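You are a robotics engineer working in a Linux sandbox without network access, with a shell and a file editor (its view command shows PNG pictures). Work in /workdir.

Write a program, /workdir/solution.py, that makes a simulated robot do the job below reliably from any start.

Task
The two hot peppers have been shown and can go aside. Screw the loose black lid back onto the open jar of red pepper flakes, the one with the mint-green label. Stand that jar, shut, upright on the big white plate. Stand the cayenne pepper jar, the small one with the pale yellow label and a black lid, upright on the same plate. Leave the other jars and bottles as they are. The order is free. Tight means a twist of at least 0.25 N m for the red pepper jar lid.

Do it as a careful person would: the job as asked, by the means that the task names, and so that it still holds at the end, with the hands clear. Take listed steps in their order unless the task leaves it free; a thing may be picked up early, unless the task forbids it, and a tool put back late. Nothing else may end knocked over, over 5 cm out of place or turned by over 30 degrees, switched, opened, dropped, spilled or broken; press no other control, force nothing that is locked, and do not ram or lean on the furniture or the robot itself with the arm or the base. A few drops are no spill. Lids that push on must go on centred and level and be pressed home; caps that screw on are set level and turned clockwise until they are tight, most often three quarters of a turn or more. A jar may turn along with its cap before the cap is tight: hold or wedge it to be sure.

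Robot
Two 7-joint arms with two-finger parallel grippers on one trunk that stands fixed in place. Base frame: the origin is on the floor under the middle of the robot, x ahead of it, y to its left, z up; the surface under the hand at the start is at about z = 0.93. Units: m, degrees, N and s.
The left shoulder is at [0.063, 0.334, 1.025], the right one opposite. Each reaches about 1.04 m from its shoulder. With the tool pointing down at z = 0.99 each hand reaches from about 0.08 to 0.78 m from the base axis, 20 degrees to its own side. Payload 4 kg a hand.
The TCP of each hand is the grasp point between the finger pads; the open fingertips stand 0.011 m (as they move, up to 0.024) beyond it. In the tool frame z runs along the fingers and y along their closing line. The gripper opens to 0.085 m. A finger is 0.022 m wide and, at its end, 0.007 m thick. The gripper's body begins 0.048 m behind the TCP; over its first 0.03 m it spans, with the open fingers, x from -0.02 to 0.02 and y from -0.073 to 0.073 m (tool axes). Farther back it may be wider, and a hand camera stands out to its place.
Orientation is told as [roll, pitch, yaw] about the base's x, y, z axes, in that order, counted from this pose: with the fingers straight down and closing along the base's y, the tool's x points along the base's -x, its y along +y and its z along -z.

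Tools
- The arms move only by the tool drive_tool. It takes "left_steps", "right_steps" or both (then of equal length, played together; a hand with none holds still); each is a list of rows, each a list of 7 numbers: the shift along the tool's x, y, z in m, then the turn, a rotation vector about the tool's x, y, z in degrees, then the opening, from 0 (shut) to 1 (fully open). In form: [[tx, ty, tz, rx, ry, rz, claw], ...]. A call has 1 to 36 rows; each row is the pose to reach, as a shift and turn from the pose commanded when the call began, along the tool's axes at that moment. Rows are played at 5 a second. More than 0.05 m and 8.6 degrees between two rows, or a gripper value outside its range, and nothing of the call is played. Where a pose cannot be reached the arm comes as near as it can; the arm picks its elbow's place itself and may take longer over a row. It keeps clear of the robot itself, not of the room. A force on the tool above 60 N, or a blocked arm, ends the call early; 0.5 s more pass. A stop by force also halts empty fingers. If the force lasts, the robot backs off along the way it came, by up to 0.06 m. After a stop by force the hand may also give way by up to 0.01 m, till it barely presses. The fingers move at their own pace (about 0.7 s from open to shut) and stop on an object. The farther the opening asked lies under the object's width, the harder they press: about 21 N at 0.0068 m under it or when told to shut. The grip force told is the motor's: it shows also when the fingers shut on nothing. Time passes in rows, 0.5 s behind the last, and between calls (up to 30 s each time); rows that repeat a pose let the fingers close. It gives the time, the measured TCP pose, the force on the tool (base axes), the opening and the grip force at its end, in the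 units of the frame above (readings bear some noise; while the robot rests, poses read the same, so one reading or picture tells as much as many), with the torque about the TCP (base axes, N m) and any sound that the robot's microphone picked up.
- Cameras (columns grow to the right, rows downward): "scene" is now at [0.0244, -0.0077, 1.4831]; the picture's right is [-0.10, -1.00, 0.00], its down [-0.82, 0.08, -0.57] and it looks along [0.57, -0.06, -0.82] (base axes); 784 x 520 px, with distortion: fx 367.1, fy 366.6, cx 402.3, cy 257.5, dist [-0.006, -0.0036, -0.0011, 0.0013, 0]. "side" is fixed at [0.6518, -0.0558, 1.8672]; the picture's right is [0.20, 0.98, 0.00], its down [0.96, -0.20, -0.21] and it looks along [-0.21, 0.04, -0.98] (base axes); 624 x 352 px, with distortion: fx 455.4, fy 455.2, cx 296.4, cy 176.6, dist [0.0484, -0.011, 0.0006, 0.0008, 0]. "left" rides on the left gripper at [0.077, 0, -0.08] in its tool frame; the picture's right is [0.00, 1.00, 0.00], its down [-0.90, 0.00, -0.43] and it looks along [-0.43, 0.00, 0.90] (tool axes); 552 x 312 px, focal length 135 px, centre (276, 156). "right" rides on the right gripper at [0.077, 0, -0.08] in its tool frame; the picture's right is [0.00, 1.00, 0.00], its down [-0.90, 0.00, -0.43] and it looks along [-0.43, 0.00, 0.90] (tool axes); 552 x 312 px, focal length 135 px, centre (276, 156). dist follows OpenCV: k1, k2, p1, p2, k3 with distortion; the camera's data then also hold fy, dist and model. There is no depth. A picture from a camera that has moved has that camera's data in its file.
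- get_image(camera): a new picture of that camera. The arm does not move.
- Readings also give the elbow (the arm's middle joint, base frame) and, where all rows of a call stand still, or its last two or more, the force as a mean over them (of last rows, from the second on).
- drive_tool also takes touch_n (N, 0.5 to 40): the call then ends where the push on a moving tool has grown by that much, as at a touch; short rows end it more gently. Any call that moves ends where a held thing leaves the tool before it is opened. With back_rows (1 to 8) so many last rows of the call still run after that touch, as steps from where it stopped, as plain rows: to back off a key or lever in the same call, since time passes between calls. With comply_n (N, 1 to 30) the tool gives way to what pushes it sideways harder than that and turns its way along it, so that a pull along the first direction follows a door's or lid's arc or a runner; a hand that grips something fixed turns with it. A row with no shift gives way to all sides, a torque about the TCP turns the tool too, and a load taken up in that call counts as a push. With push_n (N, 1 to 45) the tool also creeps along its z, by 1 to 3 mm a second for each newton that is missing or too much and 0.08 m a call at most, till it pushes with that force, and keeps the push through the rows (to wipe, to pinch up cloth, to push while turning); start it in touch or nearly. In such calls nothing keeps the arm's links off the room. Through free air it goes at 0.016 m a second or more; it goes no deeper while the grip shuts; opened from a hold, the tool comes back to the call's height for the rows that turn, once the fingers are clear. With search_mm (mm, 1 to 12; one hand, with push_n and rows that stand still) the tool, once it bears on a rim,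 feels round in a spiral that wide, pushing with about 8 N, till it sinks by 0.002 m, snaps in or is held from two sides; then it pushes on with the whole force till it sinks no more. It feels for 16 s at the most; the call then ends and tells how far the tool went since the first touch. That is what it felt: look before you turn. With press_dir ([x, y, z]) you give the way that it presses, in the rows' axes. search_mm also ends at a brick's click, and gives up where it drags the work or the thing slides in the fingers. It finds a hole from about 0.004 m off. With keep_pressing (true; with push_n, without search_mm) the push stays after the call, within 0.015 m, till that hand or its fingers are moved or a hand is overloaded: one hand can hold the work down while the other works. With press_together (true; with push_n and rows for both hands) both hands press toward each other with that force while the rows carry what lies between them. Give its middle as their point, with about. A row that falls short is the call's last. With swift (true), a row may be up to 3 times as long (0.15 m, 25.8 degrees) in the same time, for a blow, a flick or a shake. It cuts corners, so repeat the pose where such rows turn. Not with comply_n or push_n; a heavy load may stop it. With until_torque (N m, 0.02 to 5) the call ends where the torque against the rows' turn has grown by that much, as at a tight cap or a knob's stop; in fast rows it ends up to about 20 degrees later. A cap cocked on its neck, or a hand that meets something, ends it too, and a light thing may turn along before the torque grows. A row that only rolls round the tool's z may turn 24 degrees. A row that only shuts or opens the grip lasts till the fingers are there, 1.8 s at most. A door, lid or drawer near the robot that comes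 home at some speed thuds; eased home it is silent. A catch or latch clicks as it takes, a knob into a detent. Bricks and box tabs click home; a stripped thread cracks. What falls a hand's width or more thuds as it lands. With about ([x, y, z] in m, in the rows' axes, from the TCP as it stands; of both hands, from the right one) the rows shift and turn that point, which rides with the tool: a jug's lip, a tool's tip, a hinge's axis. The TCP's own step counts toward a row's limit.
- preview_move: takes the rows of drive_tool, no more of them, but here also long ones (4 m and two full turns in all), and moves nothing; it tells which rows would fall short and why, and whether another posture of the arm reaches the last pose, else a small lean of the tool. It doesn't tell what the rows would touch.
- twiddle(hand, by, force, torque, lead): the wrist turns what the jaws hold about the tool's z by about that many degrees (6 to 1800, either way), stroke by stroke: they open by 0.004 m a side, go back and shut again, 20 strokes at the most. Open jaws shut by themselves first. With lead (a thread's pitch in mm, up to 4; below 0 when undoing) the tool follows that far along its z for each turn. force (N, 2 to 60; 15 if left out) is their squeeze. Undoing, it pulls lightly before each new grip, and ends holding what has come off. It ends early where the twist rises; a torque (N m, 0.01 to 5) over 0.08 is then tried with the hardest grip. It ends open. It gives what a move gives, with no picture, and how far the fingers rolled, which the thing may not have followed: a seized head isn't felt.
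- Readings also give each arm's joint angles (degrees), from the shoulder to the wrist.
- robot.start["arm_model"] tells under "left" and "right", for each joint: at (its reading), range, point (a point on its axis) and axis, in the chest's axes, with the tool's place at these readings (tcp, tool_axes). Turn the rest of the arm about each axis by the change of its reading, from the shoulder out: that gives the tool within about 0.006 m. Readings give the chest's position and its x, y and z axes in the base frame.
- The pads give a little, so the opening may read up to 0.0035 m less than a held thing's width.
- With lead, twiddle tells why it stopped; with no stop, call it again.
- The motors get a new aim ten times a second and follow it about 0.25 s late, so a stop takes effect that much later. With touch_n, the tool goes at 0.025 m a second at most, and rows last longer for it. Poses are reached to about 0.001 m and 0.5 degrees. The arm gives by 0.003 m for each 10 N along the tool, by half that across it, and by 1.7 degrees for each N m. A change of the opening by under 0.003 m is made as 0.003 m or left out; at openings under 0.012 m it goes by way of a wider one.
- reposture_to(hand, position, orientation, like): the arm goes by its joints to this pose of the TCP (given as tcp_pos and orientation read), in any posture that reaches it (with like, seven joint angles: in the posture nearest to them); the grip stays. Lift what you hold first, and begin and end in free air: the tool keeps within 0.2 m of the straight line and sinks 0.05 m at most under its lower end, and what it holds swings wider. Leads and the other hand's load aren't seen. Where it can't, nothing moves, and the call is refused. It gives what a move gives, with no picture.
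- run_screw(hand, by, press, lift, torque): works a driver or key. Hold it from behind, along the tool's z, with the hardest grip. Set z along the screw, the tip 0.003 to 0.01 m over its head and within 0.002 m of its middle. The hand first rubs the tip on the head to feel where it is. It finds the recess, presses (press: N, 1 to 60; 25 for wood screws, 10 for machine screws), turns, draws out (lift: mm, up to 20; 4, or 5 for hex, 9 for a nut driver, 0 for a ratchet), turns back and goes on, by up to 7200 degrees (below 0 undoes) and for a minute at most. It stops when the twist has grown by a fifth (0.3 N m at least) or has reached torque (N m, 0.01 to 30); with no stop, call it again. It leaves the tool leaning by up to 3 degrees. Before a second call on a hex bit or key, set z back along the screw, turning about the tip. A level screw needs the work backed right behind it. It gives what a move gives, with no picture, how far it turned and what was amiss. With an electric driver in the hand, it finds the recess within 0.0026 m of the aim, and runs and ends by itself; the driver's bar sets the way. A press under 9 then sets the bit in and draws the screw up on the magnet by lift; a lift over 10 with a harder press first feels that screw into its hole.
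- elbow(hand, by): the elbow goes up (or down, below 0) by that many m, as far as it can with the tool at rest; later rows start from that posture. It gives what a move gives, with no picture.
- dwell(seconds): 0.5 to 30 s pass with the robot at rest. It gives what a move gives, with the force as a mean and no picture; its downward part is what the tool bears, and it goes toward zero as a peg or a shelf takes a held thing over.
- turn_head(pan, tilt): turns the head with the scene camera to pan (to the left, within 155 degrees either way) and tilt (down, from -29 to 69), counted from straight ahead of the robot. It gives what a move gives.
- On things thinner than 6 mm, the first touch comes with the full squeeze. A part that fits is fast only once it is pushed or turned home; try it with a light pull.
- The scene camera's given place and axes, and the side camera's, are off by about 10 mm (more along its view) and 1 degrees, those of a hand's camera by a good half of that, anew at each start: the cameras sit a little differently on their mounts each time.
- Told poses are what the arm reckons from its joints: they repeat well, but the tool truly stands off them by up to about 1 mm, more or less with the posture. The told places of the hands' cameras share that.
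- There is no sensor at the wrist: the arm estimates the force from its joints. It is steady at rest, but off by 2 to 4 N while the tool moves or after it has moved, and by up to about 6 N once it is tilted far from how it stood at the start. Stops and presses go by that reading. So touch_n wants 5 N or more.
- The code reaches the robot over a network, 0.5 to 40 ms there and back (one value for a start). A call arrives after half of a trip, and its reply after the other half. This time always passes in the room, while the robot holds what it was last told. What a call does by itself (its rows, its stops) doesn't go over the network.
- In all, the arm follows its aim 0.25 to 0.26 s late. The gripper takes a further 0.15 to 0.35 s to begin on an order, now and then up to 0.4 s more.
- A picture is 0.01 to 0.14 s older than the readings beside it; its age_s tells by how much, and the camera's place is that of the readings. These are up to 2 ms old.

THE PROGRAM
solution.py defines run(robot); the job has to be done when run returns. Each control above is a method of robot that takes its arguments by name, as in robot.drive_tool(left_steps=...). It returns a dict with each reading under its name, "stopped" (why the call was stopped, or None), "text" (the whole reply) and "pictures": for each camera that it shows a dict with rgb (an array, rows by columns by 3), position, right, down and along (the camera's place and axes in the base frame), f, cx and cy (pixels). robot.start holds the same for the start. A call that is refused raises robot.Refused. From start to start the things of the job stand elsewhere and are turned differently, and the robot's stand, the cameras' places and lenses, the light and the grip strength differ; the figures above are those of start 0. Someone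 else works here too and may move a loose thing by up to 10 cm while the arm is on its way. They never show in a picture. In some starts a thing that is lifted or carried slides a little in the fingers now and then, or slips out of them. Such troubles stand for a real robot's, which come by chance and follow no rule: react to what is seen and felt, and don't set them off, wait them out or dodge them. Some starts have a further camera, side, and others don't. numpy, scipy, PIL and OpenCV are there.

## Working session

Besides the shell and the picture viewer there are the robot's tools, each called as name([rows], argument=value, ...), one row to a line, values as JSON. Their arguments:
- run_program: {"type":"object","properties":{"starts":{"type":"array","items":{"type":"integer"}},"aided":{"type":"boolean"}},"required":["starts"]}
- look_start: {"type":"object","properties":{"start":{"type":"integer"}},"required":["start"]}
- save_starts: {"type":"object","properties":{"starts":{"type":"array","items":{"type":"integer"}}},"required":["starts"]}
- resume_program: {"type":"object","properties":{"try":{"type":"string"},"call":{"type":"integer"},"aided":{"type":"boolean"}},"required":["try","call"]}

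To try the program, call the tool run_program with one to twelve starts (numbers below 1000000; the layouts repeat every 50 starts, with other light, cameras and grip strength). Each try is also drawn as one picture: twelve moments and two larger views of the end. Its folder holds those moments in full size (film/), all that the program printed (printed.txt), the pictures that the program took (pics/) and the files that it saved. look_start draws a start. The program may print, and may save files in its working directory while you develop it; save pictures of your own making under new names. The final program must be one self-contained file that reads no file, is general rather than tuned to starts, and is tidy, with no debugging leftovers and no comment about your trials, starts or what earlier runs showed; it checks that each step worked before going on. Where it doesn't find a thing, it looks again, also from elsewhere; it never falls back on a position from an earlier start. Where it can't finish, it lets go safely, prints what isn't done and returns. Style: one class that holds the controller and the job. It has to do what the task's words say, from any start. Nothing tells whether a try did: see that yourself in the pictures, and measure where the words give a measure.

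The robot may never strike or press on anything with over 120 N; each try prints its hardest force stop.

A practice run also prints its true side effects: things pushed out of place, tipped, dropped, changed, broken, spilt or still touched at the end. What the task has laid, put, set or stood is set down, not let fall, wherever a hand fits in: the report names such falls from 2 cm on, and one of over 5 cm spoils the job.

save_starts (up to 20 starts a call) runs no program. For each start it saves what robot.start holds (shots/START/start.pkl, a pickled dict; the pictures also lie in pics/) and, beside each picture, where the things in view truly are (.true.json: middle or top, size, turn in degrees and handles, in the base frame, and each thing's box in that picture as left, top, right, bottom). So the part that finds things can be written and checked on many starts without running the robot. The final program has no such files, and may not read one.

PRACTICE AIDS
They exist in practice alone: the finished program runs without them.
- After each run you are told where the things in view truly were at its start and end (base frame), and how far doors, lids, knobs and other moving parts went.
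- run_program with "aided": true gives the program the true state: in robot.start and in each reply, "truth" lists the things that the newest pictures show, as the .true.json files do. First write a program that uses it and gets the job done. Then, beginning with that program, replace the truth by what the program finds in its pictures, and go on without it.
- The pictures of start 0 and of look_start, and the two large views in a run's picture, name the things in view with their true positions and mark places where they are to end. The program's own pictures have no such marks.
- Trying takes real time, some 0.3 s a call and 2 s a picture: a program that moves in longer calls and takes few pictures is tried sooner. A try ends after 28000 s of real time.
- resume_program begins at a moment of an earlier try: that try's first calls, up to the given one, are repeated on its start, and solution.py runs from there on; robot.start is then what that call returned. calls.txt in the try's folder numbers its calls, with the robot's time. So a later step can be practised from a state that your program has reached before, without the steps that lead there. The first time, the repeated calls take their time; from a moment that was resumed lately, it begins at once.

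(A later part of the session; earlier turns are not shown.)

run_program(starts=[41359,42044,42019,42070,42122,42173,42224,42276,42327,42378,42429,42480], aided=true)

```text
start 41359: the program ran to its end; ended at 822 s after 502 calls; force stops 0; side effects: none; picture: runs/029_start41359/film.png
truly, at the start (base frame, m): red pepper jar middle [0.322, 0.037, 0.982], turned 110.0 degrees; dinner plate middle [0.862, 0.11, 0.942], turned -7.0 degrees; cayenne pepper jar middle [0.538, 0.076, 0.982], turned 148.0 degrees; balsamic vinegar bottle cap middle [0.463, 0.055, 1.187], turned 87.0 degrees; avocado oil bottle cap middle [0.372, -0.144, 1.196], turned 87.0 degrees; tallow jar lid middle [0.453, -0.086, 1.045], turned 103.0 degrees; butter block middle [0.499, -0.159, 0.986], turned 89.0 degrees; pepper grinder cap middle [0.392, 0.216, 1.037], turned 90.0 degrees; avocado oil bottle middle [0.372, -0.144, 1.067], turned 87.0 degrees; oregano jar lid middle [0.428, 0.168, 1.027], turned 104.0 degrees; grinder head middle [0.392, 0.216, 1.022], turned to -0.0 degrees (shut 0.0, open 360.0); garlic powder jar lid middle [0.337, 0.26, 1.032], turned 86.0 degrees; olive oil bottle cap middle [0.322, -0.211, 1.189], turned 92.0 degrees; white wine vinegar bottle cap middle [0.459, -0.009, 1.188], turned 95.0 degrees; sea salt canister lid middle [0.312, -0.041, 1.136], turned 93.0 degrees; butter block middle [0.501, -0.158, 0.949], turned 91.0 degrees
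truly, at the end (base frame, m): red pepper jar middle [0.858, 0.116, 0.988], turned -170.0 degrees; dinner plate middle [0.887, 0.098, 0.942], turned -16.0 degrees; cayenne pepper jar middle [0.931, 0.101, 0.988], turned -158.0 degrees; curry powder jar lid middle [0.515, 0.355, 1.036], turned 88.0 degrees; turmeric jar lid middle [0.412, 0.321, 1.042], turned 58.0 degrees; stone ground mustard bottle cap middle [0.523, 0.29, 1.086], turned 88.0 degrees; olive oil bottle cap middle [0.322, -0.211, 1.189], turned 92.0 degrees; curry powder jar middle [0.515, 0.355, 0.985], turned 88.0 degrees; turmeric jar middle [0.412, 0.321, 0.988], turned 58.0 degrees; garlic powder jar lid middle [0.337, 0.26, 1.032], turned 86.0 degrees; stone ground mustard bottle middle [0.523, 0.29, 1.011], turned 88.0 degrees
truly, parts that move: grinder head turns from 0 (shut) to 360 (open) degrees: -0 at the start, -0 to -0 on the way, -0 at the end
Trouble: the red pepper jar is not where it was put
Trouble: the red pepper jar slipped out of the fingers

start 42044: the program ran to its end; ended at 527 s after 355 calls; force stops 0; side effects: none; picture: runs/029_start42044/film.png
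truly, at the start (base frame, m): red pepper jar middle [0.294, 0.038, 0.982], turned -13.0 degrees; dinner plate middle [0.787, 0.114, 0.942], turned -176.0 degrees; cayenne pepper jar middle [0.603, -0.182, 0.982], turned -17.0 degrees; avocado oil bottle cap middle [0.372, -0.143, 1.196], turned 86.0 degrees; sea salt canister lid middle [0.312, -0.041, 1.136], turned 93.0 degrees; olive oil bottle cap middle [0.322, -0.211, 1.189], turned 92.0 degrees; oregano jar lid middle [0.428, 0.167, 1.027], turned 104.0 degrees; pepper grinder cap middle [0.392, 0.216, 1.037], turned 90.0 degrees; balsamic vinegar bottle cap middle [0.464, 0.054, 1.187], turned 87.0 degrees; grinder head middle [0.392, 0.216, 1.022], turned to -0.0 degrees (shut 0.0, open 360.0); avocado oil bottle middle [0.372, -0.143, 1.067], turned 86.0 degrees; dijon mustard bottle cap middle [0.522, 0.215, 1.045], turned 91.0 degrees; cajun seasoning jar lid middle [0.522, 0.15, 1.027], turned 90.0 degrees; white wine vinegar bottle cap middle [0.459, -0.009, 1.188], turned 95.0 degrees; tallow jar lid middle [0.453, -0.086, 1.045], turned 103.0 degrees; stone ground mustard bottle cap middle [0.523, 0.29, 1.086], turned 88.0 degrees
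truly, at the end (base frame, m): red pepper jar middle [0.752, 0.093, 0.988], turned -27.0 degrees; dinner plate middle [0.787, 0.114, 0.942], turned -176.0 degrees; cayenne pepper jar middle [0.806, 0.148, 0.988], turned -18.0 degrees; curry powder jar lid middle [0.515, 0.354, 1.036], turned 88.0 degrees; turmeric jar lid middle [0.412, 0.321, 1.042], turned 58.0 degrees; stone ground mustard bottle cap middle [0.523, 0.29, 1.086], turned 88.0 degrees; curry powder jar middle [0.515, 0.354, 0.985], turned 88.0 degrees; olive oil bottle cap middle [0.322, -0.211, 1.189], turned 92.0 degrees; turmeric jar middle [0.412, 0.321, 0.988], turned 58.0 degrees; garlic powder jar lid middle [0.337, 0.26, 1.032], turned 86.0 degrees; stone ground mustard bottle middle [0.523, 0.29, 1.011], turned 88.0 degrees
truly, parts that move: grinder head turns from 0 (shut) to 360 (open) degrees: -0 at the start, -0 to -0 on the way, -0 at the end; spice drawer slides from 0 (shut) to 380 (open) mm: 0 at the start, 0 to 0 on the way, 0 at the end

start 42019: the program ran to its end; ended at 366 s after 331 calls; force stops 0; side effects: none; picture: runs/029_start42019/film.png
truly, at the start (base frame, m): red pepper jar middle [0.698, 0.121, 0.982], turned 119.0 degrees; dinner plate middle [0.436, -0.338, 0.942], turned 69.0 degrees; cayenne pepper jar middle [0.795, 0.315, 0.982], turned -56.0 degrees; red pepper jar lid middle [0.55, 0.13, 0.938], turned -90.0 degrees; seasoned salt jar cap middle [0.657, -0.165, 0.998], turned -88.0 degrees; seasoned salt jar middle [0.657, -0.165, 0.965], turned -88.0 degrees; dijon mustard bottle cap middle [0.728, -0.166, 1.045], turned -89.0 degrees; cajun seasoning jar lid middle [0.728, -0.101, 1.027], turned -90.0 degrees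; stone ground mustard bottle cap middle [0.726, -0.24, 1.086], turned -92.0 degrees; butter block middle [0.751, 0.209, 0.986], turned -91.0 degrees; cajun seasoning jar middle [0.728, -0.101, 0.98], turned -90.0 degrees; dijon mustard bottle middle [0.728, -0.166, 0.991], turned -89.0 degrees; stone ground mustard bottle middle [0.726, -0.24, 1.011], turned -92.0 degrees; butter block middle [0.749, 0.208, 0.949], turned -89.0 degrees; balsamic vinegar bottle cap middle [0.786, -0.005, 1.187], turned -93.0 degrees; cayenne pepper jar lid middle [0.795, 0.315, 1.029], turned -56.0 degrees
truly, at the end (base frame, m): red pepper jar middle [0.42, -0.37, 0.988], turned 111.0 degrees; dinner plate middle [0.436, -0.338, 0.942], turned 69.0 degrees; cayenne pepper jar middle [0.425, -0.283, 0.988], turned -91.0 degrees; red pepper jar lid middle [0.42, -0.37, 1.035], turned 33.0 degrees; cayenne pepper jar lid middle [0.425, -0.283, 1.035], turned -91.0 degrees
truly, parts that move: grinder head turns from 0 (shut) to 360 (open) degrees: -0 at the start, -0 to -0 on the way, -0 at the end

start 42070: the program ran to its end; ended at 369 s after 321 calls; force stops 0; side effects: none; picture: runs/029_start42070/film.png
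truly, at the start (base frame, m): red pepper jar middle [0.645, 0.081, 0.982], turned 178.0 degrees; dinner plate middle [0.466, -0.203, 0.942], turned 174.0 degrees; cayenne pepper jar middle [0.794, 0.407, 0.982], turned -60.0 degrees; seasoned salt jar cap middle [0.707, -0.115, 0.998], turned -88.0 degrees; red pepper jar lid middle [0.6, 0.18, 0.938], turned -90.0 degrees; seasoned salt jar middle [0.707, -0.115, 0.965], turned -88.0 degrees; dijon mustard bottle cap middle [0.778, -0.116, 1.045], turned -89.0 degrees; stone ground mustard bottle cap middle [0.776, -0.19, 1.086], turned -92.0 degrees; cajun seasoning jar lid middle [0.778, -0.051, 1.027], turned -90.0 degrees; dijon mustard bottle middle [0.778, -0.116, 0.991], turned -89.0 degrees; stone ground mustard bottle middle [0.776, -0.19, 1.011], turned -92.0 degrees
truly, at the end (base frame, m): red pepper jar middle [0.447, -0.238, 0.988], turned 175.0 degrees; dinner plate middle [0.466, -0.203, 0.942], turned 174.0 degrees; cayenne pepper jar middle [0.467, -0.166, 0.988], turned -98.0 degrees; red pepper jar lid middle [0.447, -0.238, 1.035], turned -32.0 degrees
truly, parts that move: grinder head turns from 0 (shut) to 360 (open) degrees: -0 at the start, -0 to -0 on the way, -0 at the end

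start 42122: the program ran to its end; ended at 358 s after 328 calls; force stops 0; side effects: none; picture: runs/029_start42122/film.png
truly, at the start (base frame, m): red pepper jar middle [0.655, -0.089, 0.982], turned -170.0 degrees; dinner plate middle [0.411, -0.225, 0.942], turned 70.0 degrees; cayenne pepper jar middle [0.795, 0.373, 0.982], turned 159.0 degrees; red pepper jar lid middle [0.6, 0.13, 0.938], turned -90.0 degrees; seasoned salt jar cap middle [0.707, -0.165, 0.998], turned -88.0 degrees; seasoned salt jar middle [0.707, -0.165, 0.965], turned -88.0 degrees; stone ground mustard bottle cap middle [0.776, -0.24, 1.086], turned -92.0 degrees; dijon mustard bottle cap middle [0.778, -0.166, 1.045], turned -89.0 degrees; cajun seasoning jar lid middle [0.778, -0.101, 1.027], turned -90.0 degrees; stone ground mustard bottle middle [0.776, -0.24, 1.011], turned -92.0 degrees; dijon mustard bottle middle [0.778, -0.166, 0.991], turned -89.0 degrees; curry powder jar lid middle [0.785, -0.305, 1.036], turned -92.0 degrees; cajun seasoning jar middle [0.778, -0.101, 0.98], turned -90.0 degrees; curry powder jar middle [0.785, -0.305, 0.985], turned -92.0 degrees; butter block middle [0.801, 0.209, 0.986], turned -91.0 degrees; cayenne pepper jar lid middle [0.795, 0.373, 1.029], turned 159.0 degrees
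truly, at the end (base frame, m): red pepper jar middle [0.392, -0.259, 0.988], turned -170.0 degrees; dinner plate middle [0.411, -0.225, 0.942], turned 70.0 degrees; cayenne pepper jar middle [0.411, -0.187, 0.988], turned 122.0 degrees; red pepper jar lid middle [0.392, -0.259, 1.035], turned 30.0 degrees
truly, parts that move: grinder head turns from 0 (shut) to 360 (open) degrees: -0 at the start, -0 to -0 on the way, -0 at the end

start 42173: the program ran to its end; ended at 336 s after 328 calls; force stops 0; side effects: none; picture: runs/029_start42173/film.png
truly, at the start (base frame, m): red pepper jar middle [0.565, 0.199, 0.982], turned -4.0 degrees; dinner plate middle [0.421, -0.271, 0.942], turned 59.0 degrees; cayenne pepper jar middle [0.763, 0.353, 0.982], turned -113.0 degrees; red pepper jar lid middle [0.55, 0.13, 0.938], turned -90.0 degrees; seasoned salt jar cap middle [0.657, -0.165, 0.998], turned -88.0 degrees; cayenne pepper jar lid middle [0.763, 0.353, 1.029], turned -113.0 degrees; seasoned salt jar middle [0.657, -0.165, 0.965], turned -88.0 degrees; butter block middle [0.751, 0.209, 0.986], turned -91.0 degrees; butter block middle [0.749, 0.208, 0.949], turned -89.0 degrees; cajun seasoning jar lid middle [0.728, -0.1, 1.027], turned -90.0 degrees; dijon mustard bottle cap middle [0.728, -0.165, 1.045], turned -89.0 degrees; stone ground mustard bottle cap middle [0.727, -0.24, 1.086], turned -92.0 degrees; cajun seasoning jar middle [0.728, -0.1, 0.98], turned -90.0 degrees; dijon mustard bottle middle [0.728, -0.165, 0.991], turned -89.0 degrees; tallow jar lid middle [0.797, 0.136, 1.045], turned -77.0 degrees; stone ground mustard bottle middle [0.727, -0.24, 1.011], turned -92.0 degrees
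truly, at the end (base frame, m): red pepper jar middle [0.419, -0.313, 0.988], turned -8.0 degrees; dinner plate middle [0.421, -0.271, 0.942], turned 59.0 degrees; cayenne pepper jar middle [0.42, -0.238, 0.988], turned -111.0 degrees; red pepper jar lid middle [0.419, -0.313, 1.035], turned 32.0 degrees; cayenne pepper jar lid middle [0.42, -0.238, 1.035], turned -111.0 degrees
truly, parts that move: grinder head turns from 0 (shut) to 360 (open) degrees: -0 at the start, -0 to -0 on the way, -0 at the end

start 42224: the program ran to its end; ended at 358 s after 319 calls; force stops 0; side effects: none; picture: runs/029_start42224/film.png
truly, at the start (base frame, m): red pepper jar middle [0.676, 0.041, 0.982], turned 6.0 degrees; dinner plate middle [0.45, -0.272, 0.942], turned -116.0 degrees; cayenne pepper jar middle [0.69, 0.21, 0.982], turned 131.0 degrees; red pepper jar lid middle [0.6, 0.18, 0.938], turned -90.0 degrees; cayenne pepper jar lid middle [0.69, 0.21, 1.029], turned 131.0 degrees; seasoned salt jar cap middle [0.707, -0.115, 0.998], turned -88.0 degrees; seasoned salt jar middle [0.707, -0.115, 0.965], turned -88.0 degrees; stone ground mustard bottle cap middle [0.776, -0.19, 1.086], turned -92.0 degrees; dijon mustard bottle cap middle [0.778, -0.116, 1.045], turned -89.0 degrees; stone ground mustard bottle middle [0.776, -0.19, 1.011], turned -92.0 degrees; curry powder jar lid middle [0.785, -0.255, 1.036], turned -92.0 degrees; cajun seasoning jar lid middle [0.778, -0.051, 1.027], turned -90.0 degrees; dijon mustard bottle middle [0.778, -0.116, 0.991], turned -89.0 degrees; curry powder jar middle [0.785, -0.255, 0.985], turned -92.0 degrees; cajun seasoning jar middle [0.778, -0.051, 0.98], turned -90.0 degrees; butter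 block middle [0.801, 0.259, 0.986], turned -91.0 degrees
truly, at the end (base frame, m): red pepper jar middle [0.432, -0.305, 0.988], turned 8.0 degrees; dinner plate middle [0.45, -0.272, 0.942], turned -116.0 degrees; cayenne pepper jar middle [0.471, -0.238, 0.988], turned 54.0 degrees; red pepper jar lid middle [0.432, -0.305, 1.035], turned 48.0 degrees; cayenne pepper jar lid middle [0.471, -0.238, 1.035], turned 54.0 degrees
truly, parts that move: grinder head turns from 0 (shut) to 360 (open) degrees: -0 at the start, -0 to -0 on the way, -0 at the end

start 42276: the program ran to its end; ended at 325 s after 313 calls; force stops 0; side effects: none; picture: runs/029_start42276/film.png
truly, at the start (base frame, m): red pepper jar middle [0.608, -0.115, 0.982], turned 17.0 degrees; dinner plate middle [0.386, -0.239, 0.942], turned -14.0 degrees; cayenne pepper jar middle [0.537, 0.236, 0.982], turned -69.0 degrees; cayenne pepper jar lid middle [0.537, 0.236, 1.029], turned -69.0 degrees; red pepper jar lid middle [0.55, 0.08, 0.938], turned -90.0 degrees; white wine vinegar bottle cap middle [0.791, 0.009, 1.188], turned -85.0 degrees; butter block middle [0.751, 0.159, 0.986], turned -91.0 degrees
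truly, at the end (base frame, m): red pepper jar middle [0.387, -0.279, 0.988], turned 31.0 degrees; dinner plate middle [0.386, -0.239, 0.942], turned -14.0 degrees; cayenne pepper jar middle [0.367, -0.204, 0.988], turned -174.0 degrees; red pepper jar lid middle [0.387, -0.279, 1.035], turned 35.0 degrees
truly, parts that move: grinder head turns from 0 (shut) to 360 (open) degrees: -0 at the start, -0 to -0 on the way, -0 at the end

start 42327: the program ran to its end; ended at 364 s after 337 calls; force stops 0; side effects: none; picture: runs/029_start42327/film.png
truly, at the start (base frame, m): red pepper jar middle [0.705, 0.36, 0.982], turned -33.0 degrees; dinner plate middle [0.43, -0.01, 0.942], turned -87.0 degrees; cayenne pepper jar middle [0.658, -0.011, 0.982], turned 145.0 degrees; cayenne pepper jar lid middle [0.658, -0.011, 1.029], turned 145.0 degrees; red pepper jar lid middle [0.55, 0.18, 0.938], turned -90.0 degrees; seasoned salt jar cap middle [0.657, -0.115, 0.998], turned -88.0 degrees; seasoned salt jar middle [0.657, -0.115, 0.965], turned -88.0 degrees; dijon mustard bottle cap middle [0.728, -0.116, 1.045], turned -89.0 degrees; cajun seasoning jar lid middle [0.728, -0.051, 1.027], turned -90.0 degrees; stone ground mustard bottle cap middle [0.726, -0.19, 1.086], turned -92.0 degrees; dijon mustard bottle middle [0.728, -0.116, 0.991], turned -89.0 degrees; cajun seasoning jar middle [0.728, -0.051, 0.98], turned -90.0 degrees; stone ground mustard bottle middle [0.726, -0.19, 1.011], turned -92.0 degrees; curry powder jar lid middle [0.735, -0.255, 1.036], turned -92.0 degrees; butter block middle [0.751, 0.259, 0.986], turned -91.0 degrees; balsamic vinegar bottle cap middle [0.786, 0.045, 1.187], turned -93.0 degrees
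truly, at the end (base frame, m): red pepper jar middle [0.413, 0.022, 0.988], turned -77.0 degrees; dinner plate middle [0.43, -0.01, 0.942], turned -87.0 degrees; cayenne pepper jar middle [0.452, -0.042, 0.988], turned -154.0 degrees
truly, parts that move: grinder head turns from 0 (shut) to 360 (open) degrees: -0 at the start, -0 to -0 on the way, -0 at the end

start 42378: the program ran to its end; ended at 424 s after 348 calls; force stops 0; side effects: none; picture: runs/029_start42378/film.png
truly, at the start (base frame, m): red pepper jar middle [0.616, -0.009, 0.982], turned 160.0 degrees; dinner plate middle [0.4, -0.356, 0.942], turned 124.0 degrees; cayenne pepper jar middle [0.728, 0.351, 0.982], turned -100.0 degrees; seasoned salt jar cap middle [0.657, -0.165, 0.998], turned -88.0 degrees; seasoned salt jar middle [0.657, -0.165, 0.965], turned -88.0 degrees; dijon mustard bottle cap middle [0.728, -0.166, 1.045], turned -89.0 degrees; stone ground mustard bottle cap middle [0.726, -0.24, 1.086], turned -92.0 degrees; cajun seasoning jar lid middle [0.728, -0.101, 1.027], turned -90.0 degrees; red pepper jar lid middle [0.55, 0.13, 0.938], turned -90.0 degrees; dijon mustard bottle middle [0.728, -0.166, 0.991], turned -89.0 degrees; stone ground mustard bottle middle [0.726, -0.24, 1.011], turned -92.0 degrees; cajun seasoning jar middle [0.728, -0.101, 0.98], turned -90.0 degrees; curry powder jar lid middle [0.735, -0.305, 1.036], turned -92.0 degrees; curry powder jar middle [0.735, -0.305, 0.985], turned -92.0 degrees; balsamic vinegar bottle cap middle [0.786, -0.005, 1.187], turned -93.0 degrees; balsamic vinegar bottle middle [0.786, -0.005, 1.062], turned -93.0 degrees
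truly, at the end (base frame, m): red pepper jar middle [0.381, -0.392, 0.988], turned 153.0 degrees; dinner plate middle [0.4, -0.356, 0.942], turned 124.0 degrees; cayenne pepper jar middle [0.418, -0.325, 0.988], turned -130.0 degrees; red pepper jar lid middle [0.381, -0.392, 1.035], turned -36.0 degrees; cayenne pepper jar lid middle [0.418, -0.325, 1.035], turned -130.0 degrees
truly, parts that move: grinder head turns from 0 (shut) to 360 (open) degrees: -0 at the start, -0 to -0 on the way, -0 at the end

start 42429: the program ran to its end; ended at 288 s after 252 calls; force stops 0; side effects: none; picture: runs/029_start42429/film.png
truly, at the start (base frame, m): red pepper jar middle [0.616, 0.168, 0.982], turned -138.0 degrees; dinner plate middle [0.472, -0.288, 0.942], turned 91.0 degrees; cayenne pepper jar middle [0.643, -0.032, 0.982], turned 78.0 degrees; cayenne pepper jar lid middle [0.643, -0.032, 1.029], turned 78.0 degrees; red pepper jar lid middle [0.55, 0.08, 0.938], turned -90.0 degrees; seasoned salt jar cap middle [0.657, -0.215, 0.998], turned -88.0 degrees; seasoned salt jar middle [0.657, -0.215, 0.965], turned -88.0 degrees; cajun seasoning jar lid middle [0.728, -0.151, 1.027], turned -90.0 degrees; dijon mustard bottle cap middle [0.728, -0.216, 1.045], turned -89.0 degrees; stone ground mustard bottle cap middle [0.726, -0.29, 1.086], turned -92.0 degrees; cajun seasoning jar middle [0.728, -0.151, 0.98], turned -90.0 degrees; dijon mustard bottle middle [0.728, -0.216, 0.991], turned -89.0 degrees; balsamic vinegar bottle cap middle [0.786, -0.055, 1.187], turned -93.0 degrees; stone ground mustard bottle middle [0.726, -0.29, 1.011], turned -92.0 degrees; white wine vinegar bottle cap middle [0.791, 0.009, 1.188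], turned -85.0 degrees
truly, at the end (base frame, m): red pepper jar middle [0.452, -0.324, 0.988], turned -139.0 degrees; dinner plate middle [0.472, -0.288, 0.942], turned 91.0 degrees; cayenne pepper jar middle [0.491, -0.257, 0.988], turned 56.0 degrees; red pepper jar lid middle [0.452, -0.324, 1.035], turned 105.0 degrees; cayenne pepper jar lid middle [0.491, -0.257, 1.035], turned 56.0 degrees
truly, parts that move: grinder head turns from 0 (shut) to 360 (open) degrees: -0 at the start, -0 to -0 on the way, -0 at the end

start 42480: the program ran to its end; ended at 333 s after 313 calls; force stops 0; side effects: none; picture: runs/029_start42480/film.png
truly, at the start (base frame, m): red pepper jar middle [0.703, 0.131, 0.982], turned 3.0 degrees; dinner plate middle [0.478, -0.149, 0.942], turned 166.0 degrees; cayenne pepper jar middle [0.684, 0.277, 0.982], turned -137.0 degrees; cayenne pepper jar lid middle [0.684, 0.277, 1.029], turned -137.0 degrees; red pepper jar lid middle [0.6, 0.08, 0.938], turned -90.0 degrees; seasoned salt jar cap middle [0.707, -0.215, 0.998], turned -88.0 degrees; seasoned salt jar middle [0.707, -0.215, 0.965], turned -88.0 degrees; cajun seasoning jar lid middle [0.778, -0.151, 1.027], turned -90.0 degrees
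truly, at the end (base frame, m): red pepper jar middle [0.444, -0.17, 0.988], turned -21.0 degrees; dinner plate middle [0.478, -0.149, 0.942], turned 166.0 degrees; cayenne pepper jar middle [0.498, -0.116, 0.988], turned 179.0 degrees
truly, parts that move: grinder head turns from 0 (shut) to 360 (open) degrees: -0 at the start, -0 to -0 on the way, -0 at the end
Trouble: the red pepper jar is not where it was put
```

```bash
cd /workdir && python3 dev/sm.py 029 | cut -c1-250
```

```text
029_start41359 survey L:red <<199.2 the red pepper jar is not where it was put>> survey L:lid L:cay L:cay slid R:red L:lid search s0.04 s0.1 s0.86 L:red slid LEFT-TOOL <<776.2 the red pepper jar slipped out of the fingers>> L:red cpu430 | turn 273 dz
029_start42019 survey L:red R:red L:lid search s0.06 s0.15 s0.56 L:red L:cay slid slid cpu74 | turn 272 dz=0.047 slip@294 cay 6mm tilt1 slip@307 cay 7mm tilt5
029_start42044 survey L:cay L:red L:lid R:red L:lid search s0.05 s0.0 s0.78 R:red cpu255 | turn 273 dz=0.047 slip@232 redL 6mm tilt0
029_start42070 survey L:red R:red L:lid s0.08 s0.07 s0.74 L:red L:cay cpu84 | turn 272 dz=0.047
029_start42122 survey L:red R:red L:lid search s-0.05 s0.0 s0.51 L:red L:cay cpu74 | turn 272 dz=0.047
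029_start42173 survey L:red R:red L:lid s0.09 s-0.02 s0.54 L:red L:cay cpu67 | turn 267 dz=0.047
029_start42224 survey L:red slid R:red L:lid s-0.04 s0.11 s0.71 L:red L:cay cpu69 | turn 272 dz=0.047 slip@93 red 9mm tilt0 slip@97 red 10mm tilt0
029_start42276 survey R:red R:red L:lid search s0.05 s0.01 s0.48 L:red L:cay cpu70 | turn 265 dz=0.047
029_start42327 survey L:red R:red L:lid search s0.01 s0.04 s0.54 L:red L:cay cpu62 | turn 272 dz=0.047
029_start42378 survey L:red R:red L:lid search s0.07 s0.03 s0.64 L:red L:cay cpu112 | turn 278 dz=0.047
029_start42429 survey R:red L:lid s0.08 s-0.07 s0.79 L:red L:cay cpu52 | turn 273 dz=0.047
029_start42480 survey L:red slid <<107.5 the red pepper jar is not where it was put>> R:red L:lid search s0.02 s0.06 s0.97 L:red L:cay cpu56 | turn 273 dz=0.047 slip@83 red 9mm tilt0 slip@90 red 5mm tilt2
```

```bash
cd /workdir && wc -l src/*.py && cat build.sh && ls runs | tail -15
```

```text
  184 src/a_base.py
  189 src/b_view.py
  150 src/c_find.py
  165 src/d_plan.py
 1029 src/e_job.py
 1717 total
#!/bin/sh
# ./build.sh dev [extra.py] | final
cd /workdir
if [ "$1" = final ]; then cat src/*.py | grep -v '#dbg$' > solution.py; else cat src/*.py $2 dev/rec.py > solution.py; fi
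python3 -m py_compile solution.py && wc -l solution.py
028_start41463
028_start41514
028_start41567
029_start41359
029_start42019
029_start42044
029_start42070
029_start42122
029_start42173
029_start42224
029_start42276
029_start42327
029_start42378
029_start42429
029_start42480
```

```bash
cd /workdir && cat src/a_base.py src/b_view.py
```

```text
"""Cap the red pepper jar, then stand it and the cayenne jar on the plate.

The hand cameras survey the counter for a height map and for the things of the job. Then one loop
looks at how matters stand and does the next step that is missing, so a thing that has slipped or
has been moved is simply found and taken up again.

A pose is (x, y, z, heading, tilt, roll): the fingers lean from straight down toward the heading by
the tilt, and at roll 0 they close level, with the camera on top. Units are m, degrees and N.
"""
import contextlib
import itertools
from types import SimpleNamespace

import cv2
import numpy as np
from scipy import ndimage, optimize
from scipy.spatial import KDTree
from scipy.spatial.transform import Rotation

HANDS = ("left", "right")
SIDE = {"left": 1, "right": -1}
OTHER = {"left": "right", "right": "left"}
UP = np.array([0.0, 0.0, 1.0])
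FINGERS_DOWN = np.diag([-1.0, 1.0, -1.0])
FULL_OPENING = 0.085
TRUNK = np.linspace((0, 0, 0.9), (0, 0, 1.55), 14)

# Heights of things count from what they stand on.
COUNTER = 0.93
TALLEST = 0.29
JAR_RADIUS, SHUT_HEIGHT, LABEL = 0.024, 0.107, (0.014, 0.079)
LID_RADIUS, LID_HEIGHT = 0.0245, 0.016
PLATE_RADIUS, PLATE_HEIGHT, PLATE_FLOOR, PLATE_WELL = 0.134, 0.025, 0.0065, 0.07

# The mapped part of the room, with its cell sizes for texture and for heights.
CORNER = np.array([0.15, -0.75])
EXTENT = np.array([1.0, 1.5])
FINE, CELL = 0.0025, 0.005


# ---------------------------------------------------------------- geometry

def unit(vectors):
    return vectors / (np.linalg.norm(vectors, axis=-1, keepdims=True) + 1e-12)


def level(heading):
    """Level unit vectors toward these headings."""
    angle = np.radians(heading)
    return np.stack([np.cos(angle), np.sin(angle), np.zeros_like(angle)], -1)


def bearing(vector):
    """The heading toward which a vector points."""
    return np.degrees(np.arctan2(vector[1], vector[0]))


def tool_axes(poses):
    """The tool's axes, as columns, at these poses."""
    poses = np.asarray(poses, float)
    ahead = level(poses[..., 3])
    tilt, roll = np.radians(poses[..., 4:5]), np.radians(poses[..., 5:6])
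    x, z = np.cos(tilt) * ahead + np.sin(tilt) * UP, np.sin(tilt) * ahead - np.cos(tilt) * UP
    y = np.cross(z, x)
    return np.stack([np.cos(roll) * x + np.sin(roll) * y, np.cos(roll) * y - np.sin(roll) * x, z], -1)


def orientation(pose):
    """A pose's orientation as the robot tells it."""
    return Rotation.from_matrix(tool_axes(pose) @ FINGERS_DOWN).as_euler("xyz", degrees=True).tolist()


def grid(step):
    """Points on the counter's plane all over the mapped area, indexed by x and y."""
    x, y = (CORNER[i] + step * (np.arange(round(EXTENT[i] / step)) + 0.5) for i in (0, 1))
    x, y = np.meshgrid(x, y, indexing="ij")
    return np.stack([x, y, np.full_like(x, COUNTER)], -1).astype(np.float32)


def lookup(field, points):
    """Values of a map of cells under these points."""
    i = np.clip(((points[..., 0] - CORNER[0]) / CELL).astype(np.int32), 0, field.shape[0] - 1)
    j = np.clip(((points[..., 1] - CORNER[1]) / CELL).astype(np.int32), 0, field.shape[1] - 1)
    return field[i, j]


def disc(radius):
    """Round structuring element, its radius given in cells."""
    n = int(radius + 0.01)
    return (np.hypot(*np.mgrid[-n:n + 1, -n:n + 1]) <= radius + 0.01).astype(np.uint8)


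def combine(*ranges):
    """All combinations of the given values, one to a row."""
    return np.array(list(itertools.product(*ranges)), float)


def tip_reach(width):
    """How far the fingertips stand beyond the TCP at an opening."""
    return np.sqrt(0.057 ** 2 - (width / 2 - 0.005) ** 2) - 0.032


def hand_parts(width):
    """The hand as blocks of eight corners in the tool frame: fingers, palm, then the rest."""
    def block(x, y, z, end_y=None):
        return np.array([[[(a, b, c) for a in x] for b in span] for c, span in zip(z, (y, end_y or y))])

    gap, tip = width / 2, tip_reach(width)
    rim = 0.058 + 0.36 * gap
    finger = [block((-0.011, 0.011), (gap, gap + 0.008), (tip, tip - 0.038)),
              block((-0.015, 0.015), (gap, gap + 0.016), (tip - 0.033, tip - 0.05), (gap, gap + 0.032)),
              block((-0.02, 0.02), (gap, gap + 0.032), (tip - 0.047, -0.085), (0.008, rim))]
    return finger + [part * (1, -1, 1) for part in finger] + [
        block((-0.02, 0.02), (-0.03, 0.03), (-0.052, -0.085)),
        block((-0.02, 0.02), (-rim, rim), (-0.085, -0.11), (-0.04, 0.04)),
        block((-0.036, 0.036), (-0.036, 0.036), (-0.09, -0.27)),
        block((-0.053, -0.03), (-0.016, 0.016), (-0.085, -0.135)),
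        block((0.035, 0.097), (-0.014, 0.014), (-0.075, -0.125)),
        block((0.035, 0.075), (-0.046, 0.046), (-0.138, -0.18))]


def hand_points(width, spacing=0.016):
    """Points all over the hand's surface, in the tool frame."""
    points = []
    for part in hand_parts(width):
        for axis in range(3):
            low, high = np.split(part, 2, axis)
            count = int(np.linalg.norm(high - low, axis=-1).max() / spacing) + 2
            part = np.concatenate([low + (high - low) * k for k in np.linspace(0, 1, count)], axis)
        outer = np.ones(part.shape[:3], bool)
        outer[1:-1, 1:-1, 1:-1] = False
        points.append(part[outer])
    return np.concatenate(points)


# ---------------------------------------------------------------- the arms

def make_arm(model, chest):
    """An arm's joints in the base frame, from the robot's own description."""
    axes = unit(np.array(model["axis"], float))
    return SimpleNamespace(
        zero=np.radians(model["at"]), limits=np.radians(model["range"]), axes=axes,
        skews=np.array([np.cross(np.eye(3), axis) for axis in axes]),
        pivots=np.array(model["point"]) + chest, tcp=np.array(model["tcp"]) + chest,
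        tool=Rotation.from_matrix(np.array(model["tool_axes"]).T).as_matrix())


def forward(arm, joints):
    """TCP, tool axes, joint places and joint axes for each row of joint angles."""
    frame, shift = np.eye(3)[None], np.zeros((len(joints), 3))
    pivots, axes = np.zeros((2, len(joints), 7, 3))
    for k, (pivot, skew) in enumerate(zip(arm.pivots, arm.skews)):
        pivots[:, k], axes[:, k] = frame @ pivot + shift, frame @ arm.axes[k]
        angle = (joints[:, k] - arm.zero[k])[:, None, None]
        frame = frame @ (np.eye(3) + np.sin(angle) * skew + (1 - np.cos(angle)) * (skew @ skew))
        shift = pivots[:, k] - frame @ pivot
    return frame @ arm.tcp + shift, frame @ arm.tool, pivots, axes


def follow(arm, joints, paths, rounds=2):
    """How the arm would follow each path: joints, joint places and shortfall at every pose."""
    joints = np.array(np.broadcast_to(joints, (len(paths), 7)))
    wanted = tool_axes(paths)
    trace = []
    for k in range(paths.shape[1]):
        for _ in range(rounds + 1):
            reached = joints
            tcp, tool, pivots, axes = forward(arm, joints)
            twist = np.cross(tool, wanted[:, k], axis=1).sum(-1) / 2
            error = np.c_[paths[:, k, :3] - tcp, 0.3 * twist]
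            rates = np.concatenate([np.cross(axes, tcp[:, None] - pivots), 0.3 * axes], -1)
            damped = rates.transpose(0, 2, 1) @ rates + 1e-4 * np.eye(6)
            step = (rates @ np.linalg.solve(damped, error[..., None]))[..., 0]
            step /= np.maximum(1, np.abs(step).max(1, keepdims=True) / 0.3)
            joints = np.clip(joints + step, *arm.limits.T)
        trace.append((reached, pivots, np.linalg.norm(error, axis=1)))
    return [np.stack(column, 1) for column in zip(*trace)]


def link_points(pivots):
    """Points along the middle of upper arm, forearm and wrist."""
    shares = np.linspace(0, 1, 7)[:, None]
    return np.concatenate([pivots[..., [a], :] * (1 - shares) + pivots[..., [b], :] * shares
                           for a, b in ((1, 3), (3, 5), (5, 6))], -2)


# ---------------------------------------------------------------- pictures

def make_view(camera, picture, mount, covers):
    """A picture with its camera. `mount` is the camera's shift and turn off its told place,
    and `covers` are the corners of the robot's parts that may hide something."""
    return SimpleNamespace(
        camera=camera, mount=mount, covers=covers, rgb=np.asarray(picture["rgb"], np.float32),
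        told_place=np.asarray(picture["position"], float), dist=picture.get("dist"),
        told_axes=np.array([picture[key] for key in ("right", "down", "along")], float).T,
        focal=np.array([picture["f"], picture.get("fy", picture["f"])]),
        centre=np.array([picture["cx"], picture["cy"]]) - 0.5)


def seat_camera(view):
    """Work out the camera's true place and axes from its mount."""
    view.place = view.told_place + view.told_axes @ view.mount[:3]
    view.axes = view.told_axes @ Rotation.from_rotvec(view.mount[3:]).as_matrix()


def project(view, points):
    """Pixels of points; those behind the camera land far outside the picture."""
    local = (points - view.place).astype(np.float32) @ view.axes.astype(np.float32)
    depth = np.maximum(local[..., 2], 1e-4)
    x, y = local[..., 0] / depth, local[..., 1] / depth
    if view.dist is not None:
        k1, k2, p1, p2, k3 = map(float, view.dist)
        x, y = np.clip(x, -2, 2), np.clip(y, -2, 2)
        r = x * x + y * y
        x, y = (x * k + 2 * p1 * x * y + p2 * (r + 2 * x * x),
                y * k + 2 * p2 * x * y + p1 * (r + 2 * y * y))
    return np.stack([x, y], -1) * view.focal + view.centre


def on_counter(view, pixels):
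    """Where the rays through these pixels meet the counter's plane."""
    flat = (pixels - view.centre) / view.focal
    if view.dist is not None:
        flat = cv2.undistortPoints(flat[:, None], np.eye(3), np.asarray(view.dist, float))[:, 0]
    rays = np.c_[flat, np.ones(len(flat))] @ view.axes.T
    return view.place + rays * ((COUNTER - view.place[2]) / rays[:, 2])[:, None]


def read(image, pixels):
    """An image's values at these pixels; zero outside it."""
    flat = np.clip(pixels, -9, 9999).astype(np.float32).reshape(-1, 2)
    block = np.pad(flat, ((0, 256 - len(flat) % 256), (0, 0))).reshape(-1, 256, 2)
    values = cv2.remap(image, block, None, cv2.INTER_LINEAR).reshape((-1,) + image.shape[2:])
    return values[:len(flat)].reshape(pixels.shape[:-1] + image.shape[2:])


def mask_robot(view, border):
    """Mark as clear all of the picture that the robot does not cover."""
    seat_camera(view)
    view.clear = np.ones(view.rgb.shape[:2], np.float32)
    for corners in view.covers:
        corners = corners[(corners - view.place) @ view.axes[:, 2] > 0.008]
        if len(corners):
            hull = cv2.convexHull(project(view, corners).round().astype(np.int32))
            cv2.fillConvexPoly(view.clear, hull, 0)
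            cv2.polylines(view.clear, [hull], True, 0, 2 * border + 1)


def plan_view(view):
    """The picture laid onto the counter: its colours, its fine texture, and where they are of use."""
    points = grid(FINE)
    pixels = project(view, points)
    depth = (points - view.place) @ view.axes[:, 2]
    sharp = depth ** 2 / (view.place[2] - COUNTER) / view.focal[0] < 0.011
    rgb = cv2.GaussianBlur(read(view.rgb, pixels), (0, 0), 0.9)
    grey = np.log(rgb.mean(2) + 25)
    return SimpleNamespace(rgb=rgb, texture=grey - cv2.GaussianBlur(grey, (0, 0), 4),
                           seen=sharp & (read(view.clear, pixels) > 0.99))


def match_speckles(plans, reach, half=14):
    """Patches of the counter that two views share: both views and the place in each."""
    points, margin, pairs = grid(FINE), half + reach, []
    for i, j in itertools.product(*(range(margin, n - margin, 24) for n in points.shape[:2])):
        wide = np.s_[i - margin:i + margin + 1, j - margin:j + margin + 1]
        patch = np.s_[i - half:i + half + 1, j - half:j + half + 1]
        seeing = [k for k, plan in enumerate(plans) if plan.seen[patch].all()]
        for a, b in zip(seeing, np.roll(seeing, 1 + (i + j) // 24 % max(1, len(seeing) - 1))):
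            fit = cv2.matchTemplate(plans[b].texture[wide], plans[a].texture[patch], cv2.TM_CCOEFF_NORMED)
            u, v = np.unravel_index(fit.argmax(), fit.shape)
            if a != b and fit[u, v] > 0.65 and 0 < min(u, v) and max(u, v) < 2 * reach:
                du, dv = ((m[0] - m[2]) / (2 * (m[0] - 2 * m[1] + m[2]) - 1e-9)
                          for m in (fit[u - 1:u + 2, v], fit[u, v - 1:v + 2]))
                found = points[i, j] + FINE * np.r_[u - reach + du, v - reach + dv, 0]
                pairs.append(((a, b), (points[i, j], found)))
    return pairs


def calibrate(views, mounts):
    """Adjust the cameras' mounts till the counter's speckles coincide in all views."""
    names = sorted(mounts)
    spread = np.concatenate([np.repeat((0.012, 0.018) if name == "scene" else (0.006, 0.01), 3)
                             for name in names])
    for reach in (12, 3):
        for view in views:
            mask_robot(view, 6)
        pairs = match_speckles([plan_view(view) for view in views], reach)
        if len(pairs) < 50:
            return False
        owners, spots = np.array([pair[0] for pair in pairs]), np.array([pair[1] for pair in pairs])
        pixels = [project(view, spots[owners == k]) for k, view in enumerate(views)]

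        def misfit(values):
            for name, mount in zip(names, (values * spread).reshape(-1, 6)):
                mounts[name][:] = mount
            for k, view in enumerate(views):
                seat_camera(view)
                if len(pixels[k]):
                    spots[owners == k] = on_counter(view, pixels[k])
            return np.r_[(spots[:, 0, :2] - spots[:, 1, :2]).ravel() / 0.001, values]

        first = np.concatenate([mounts[name] for name in names]) / spread
        misfit(optimize.least_squares(misfit, first, loss="soft_l1", max_nfev=25).x)
    return True


def tints(colours):
    """How far red exceeds green and green exceeds blue, the counter's colour being (1, 1, 1)."""
    size = colours.mean(-1) + 0.25
    return (colours[..., 0] - colours[..., 1]) / size, (colours[..., 1] - colours[..., 2]) / size


def bare_counter(views):
    """For each view, where it shows the bare counter: grey speckles that other views agree on.
    Also gives the counter's colour in each view."""
    def smooth(image):
        return cv2.GaussianBlur(image, (0, 0), 2.5)

    plans = [plan_view(view) for view in views]
    means = [smooth(plan.texture) for plan in plans]
    spreads = [np.sqrt(smooth(plan.texture ** 2) - mean ** 2 + 0.015 ** 2) for plan, mean in zip(plans, means)]
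    alike = {}
    for a, b in itertools.combinations(range(len(views)), 2):
        if np.linalg.norm(views[a].place - views[b].place) > 0.08:
            shared = smooth(plans[a].texture * plans[b].texture) - means[a] * means[b]
            alike[a, b] = np.packbits(shared > 0.72 * spreads[a] * spreads[b], axis=1)

    def agreed(usable):
        votes = np.zeros((len(views),) + usable[0].shape, np.uint8)
        for (a, b), same in alike.items():
            both = np.unpackbits(same, axis=1) & usable[a] & usable[b]
            votes[a] += both
            votes[b] += both
        return [cv2.morphologyEx(np.uint8(vote >= 2), cv2.MORPH_OPEN, disc(2)) > 0 for vote in votes]

    rough = agreed([plan.seen for plan in plans])
    whites = [np.median(plan.rgb[bare] if bare.any() else plan.rgb[plan.seen], 0)
              for plan, bare in zip(plans, rough)]
    greys = [np.abs(np.array(tints(plan.rgb / white)) + 0.005).max(0) < 0.06
             for plan, white in zip(plans, whites)]
    return agreed([plan.seen & grey for plan, grey in zip(plans, greys)]), whites


def carve(views, bares):
    """The counter's outline and the height of all that stands on it.

    Wherever no view shows the counter something may stand, as high as no line of sight to the
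    bare counter passes through it."""
    sightings = np.sum(bares, 0)
    labels, _ = ndimage.label(sightings >= 3)
    sizes = np.bincount(labels.ravel())
    main = (labels > 0) & (sizes[labels] > 3000)
    outline = np.zeros(main.shape, np.uint8)
    cv2.fillConvexPoly(outline, cv2.convexHull(cv2.findNonZero(np.uint8(main))), 1)
    hidden = cv2.morphologyEx(np.uint8(sightings < 2) & outline, cv2.MORPH_OPEN, disc(3))
    inland = hidden & cv2.erode(outline, disc(14), borderValue=0)
    hidden = cv2.morphologyEx(hidden & cv2.dilate(inland, disc(14)), cv2.MORPH_CLOSE, disc(3))
    outline, hidden = outline[::2, ::2] > 0, hidden[::2, ::2] | hidden[1::2, 1::2] > 0
    levels = np.arange(0, TALLEST, 0.005)
    points = grid(CELL)[hidden][:, None] + levels[:, None] * UP
    through = np.zeros(points.shape[:2], int)
    for view, bare in zip(views, bares):
        stretch = (view.place[2] - COUNTER) / (view.place[2] - COUNTER - levels)
        landing = view.place[:2] + (points[..., :2] - view.place[:2]) * stretch[:, None]
        core = cv2.erode(np.float32(bare), disc(1))
        through += read(core, ((landing - CORNER) / FINE - 0.5)[..., ::-1]) > 0.5
    solid = ndimage.binary_opening(through == 0, np.ones((1, 2)))
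    gaps = np.cumsum(~solid, 1) - np.maximum.accumulate(np.cumsum(~solid, 1) * solid, 1)
    solid &= np.maximum.accumulate(gaps, 1) * 0.005 < 0.09
    height = np.zeros(hidden.shape, np.float32)
    height[hidden] = np.maximum((solid * (levels + 0.005)).max(1), 0.02)
    return outline, height
```

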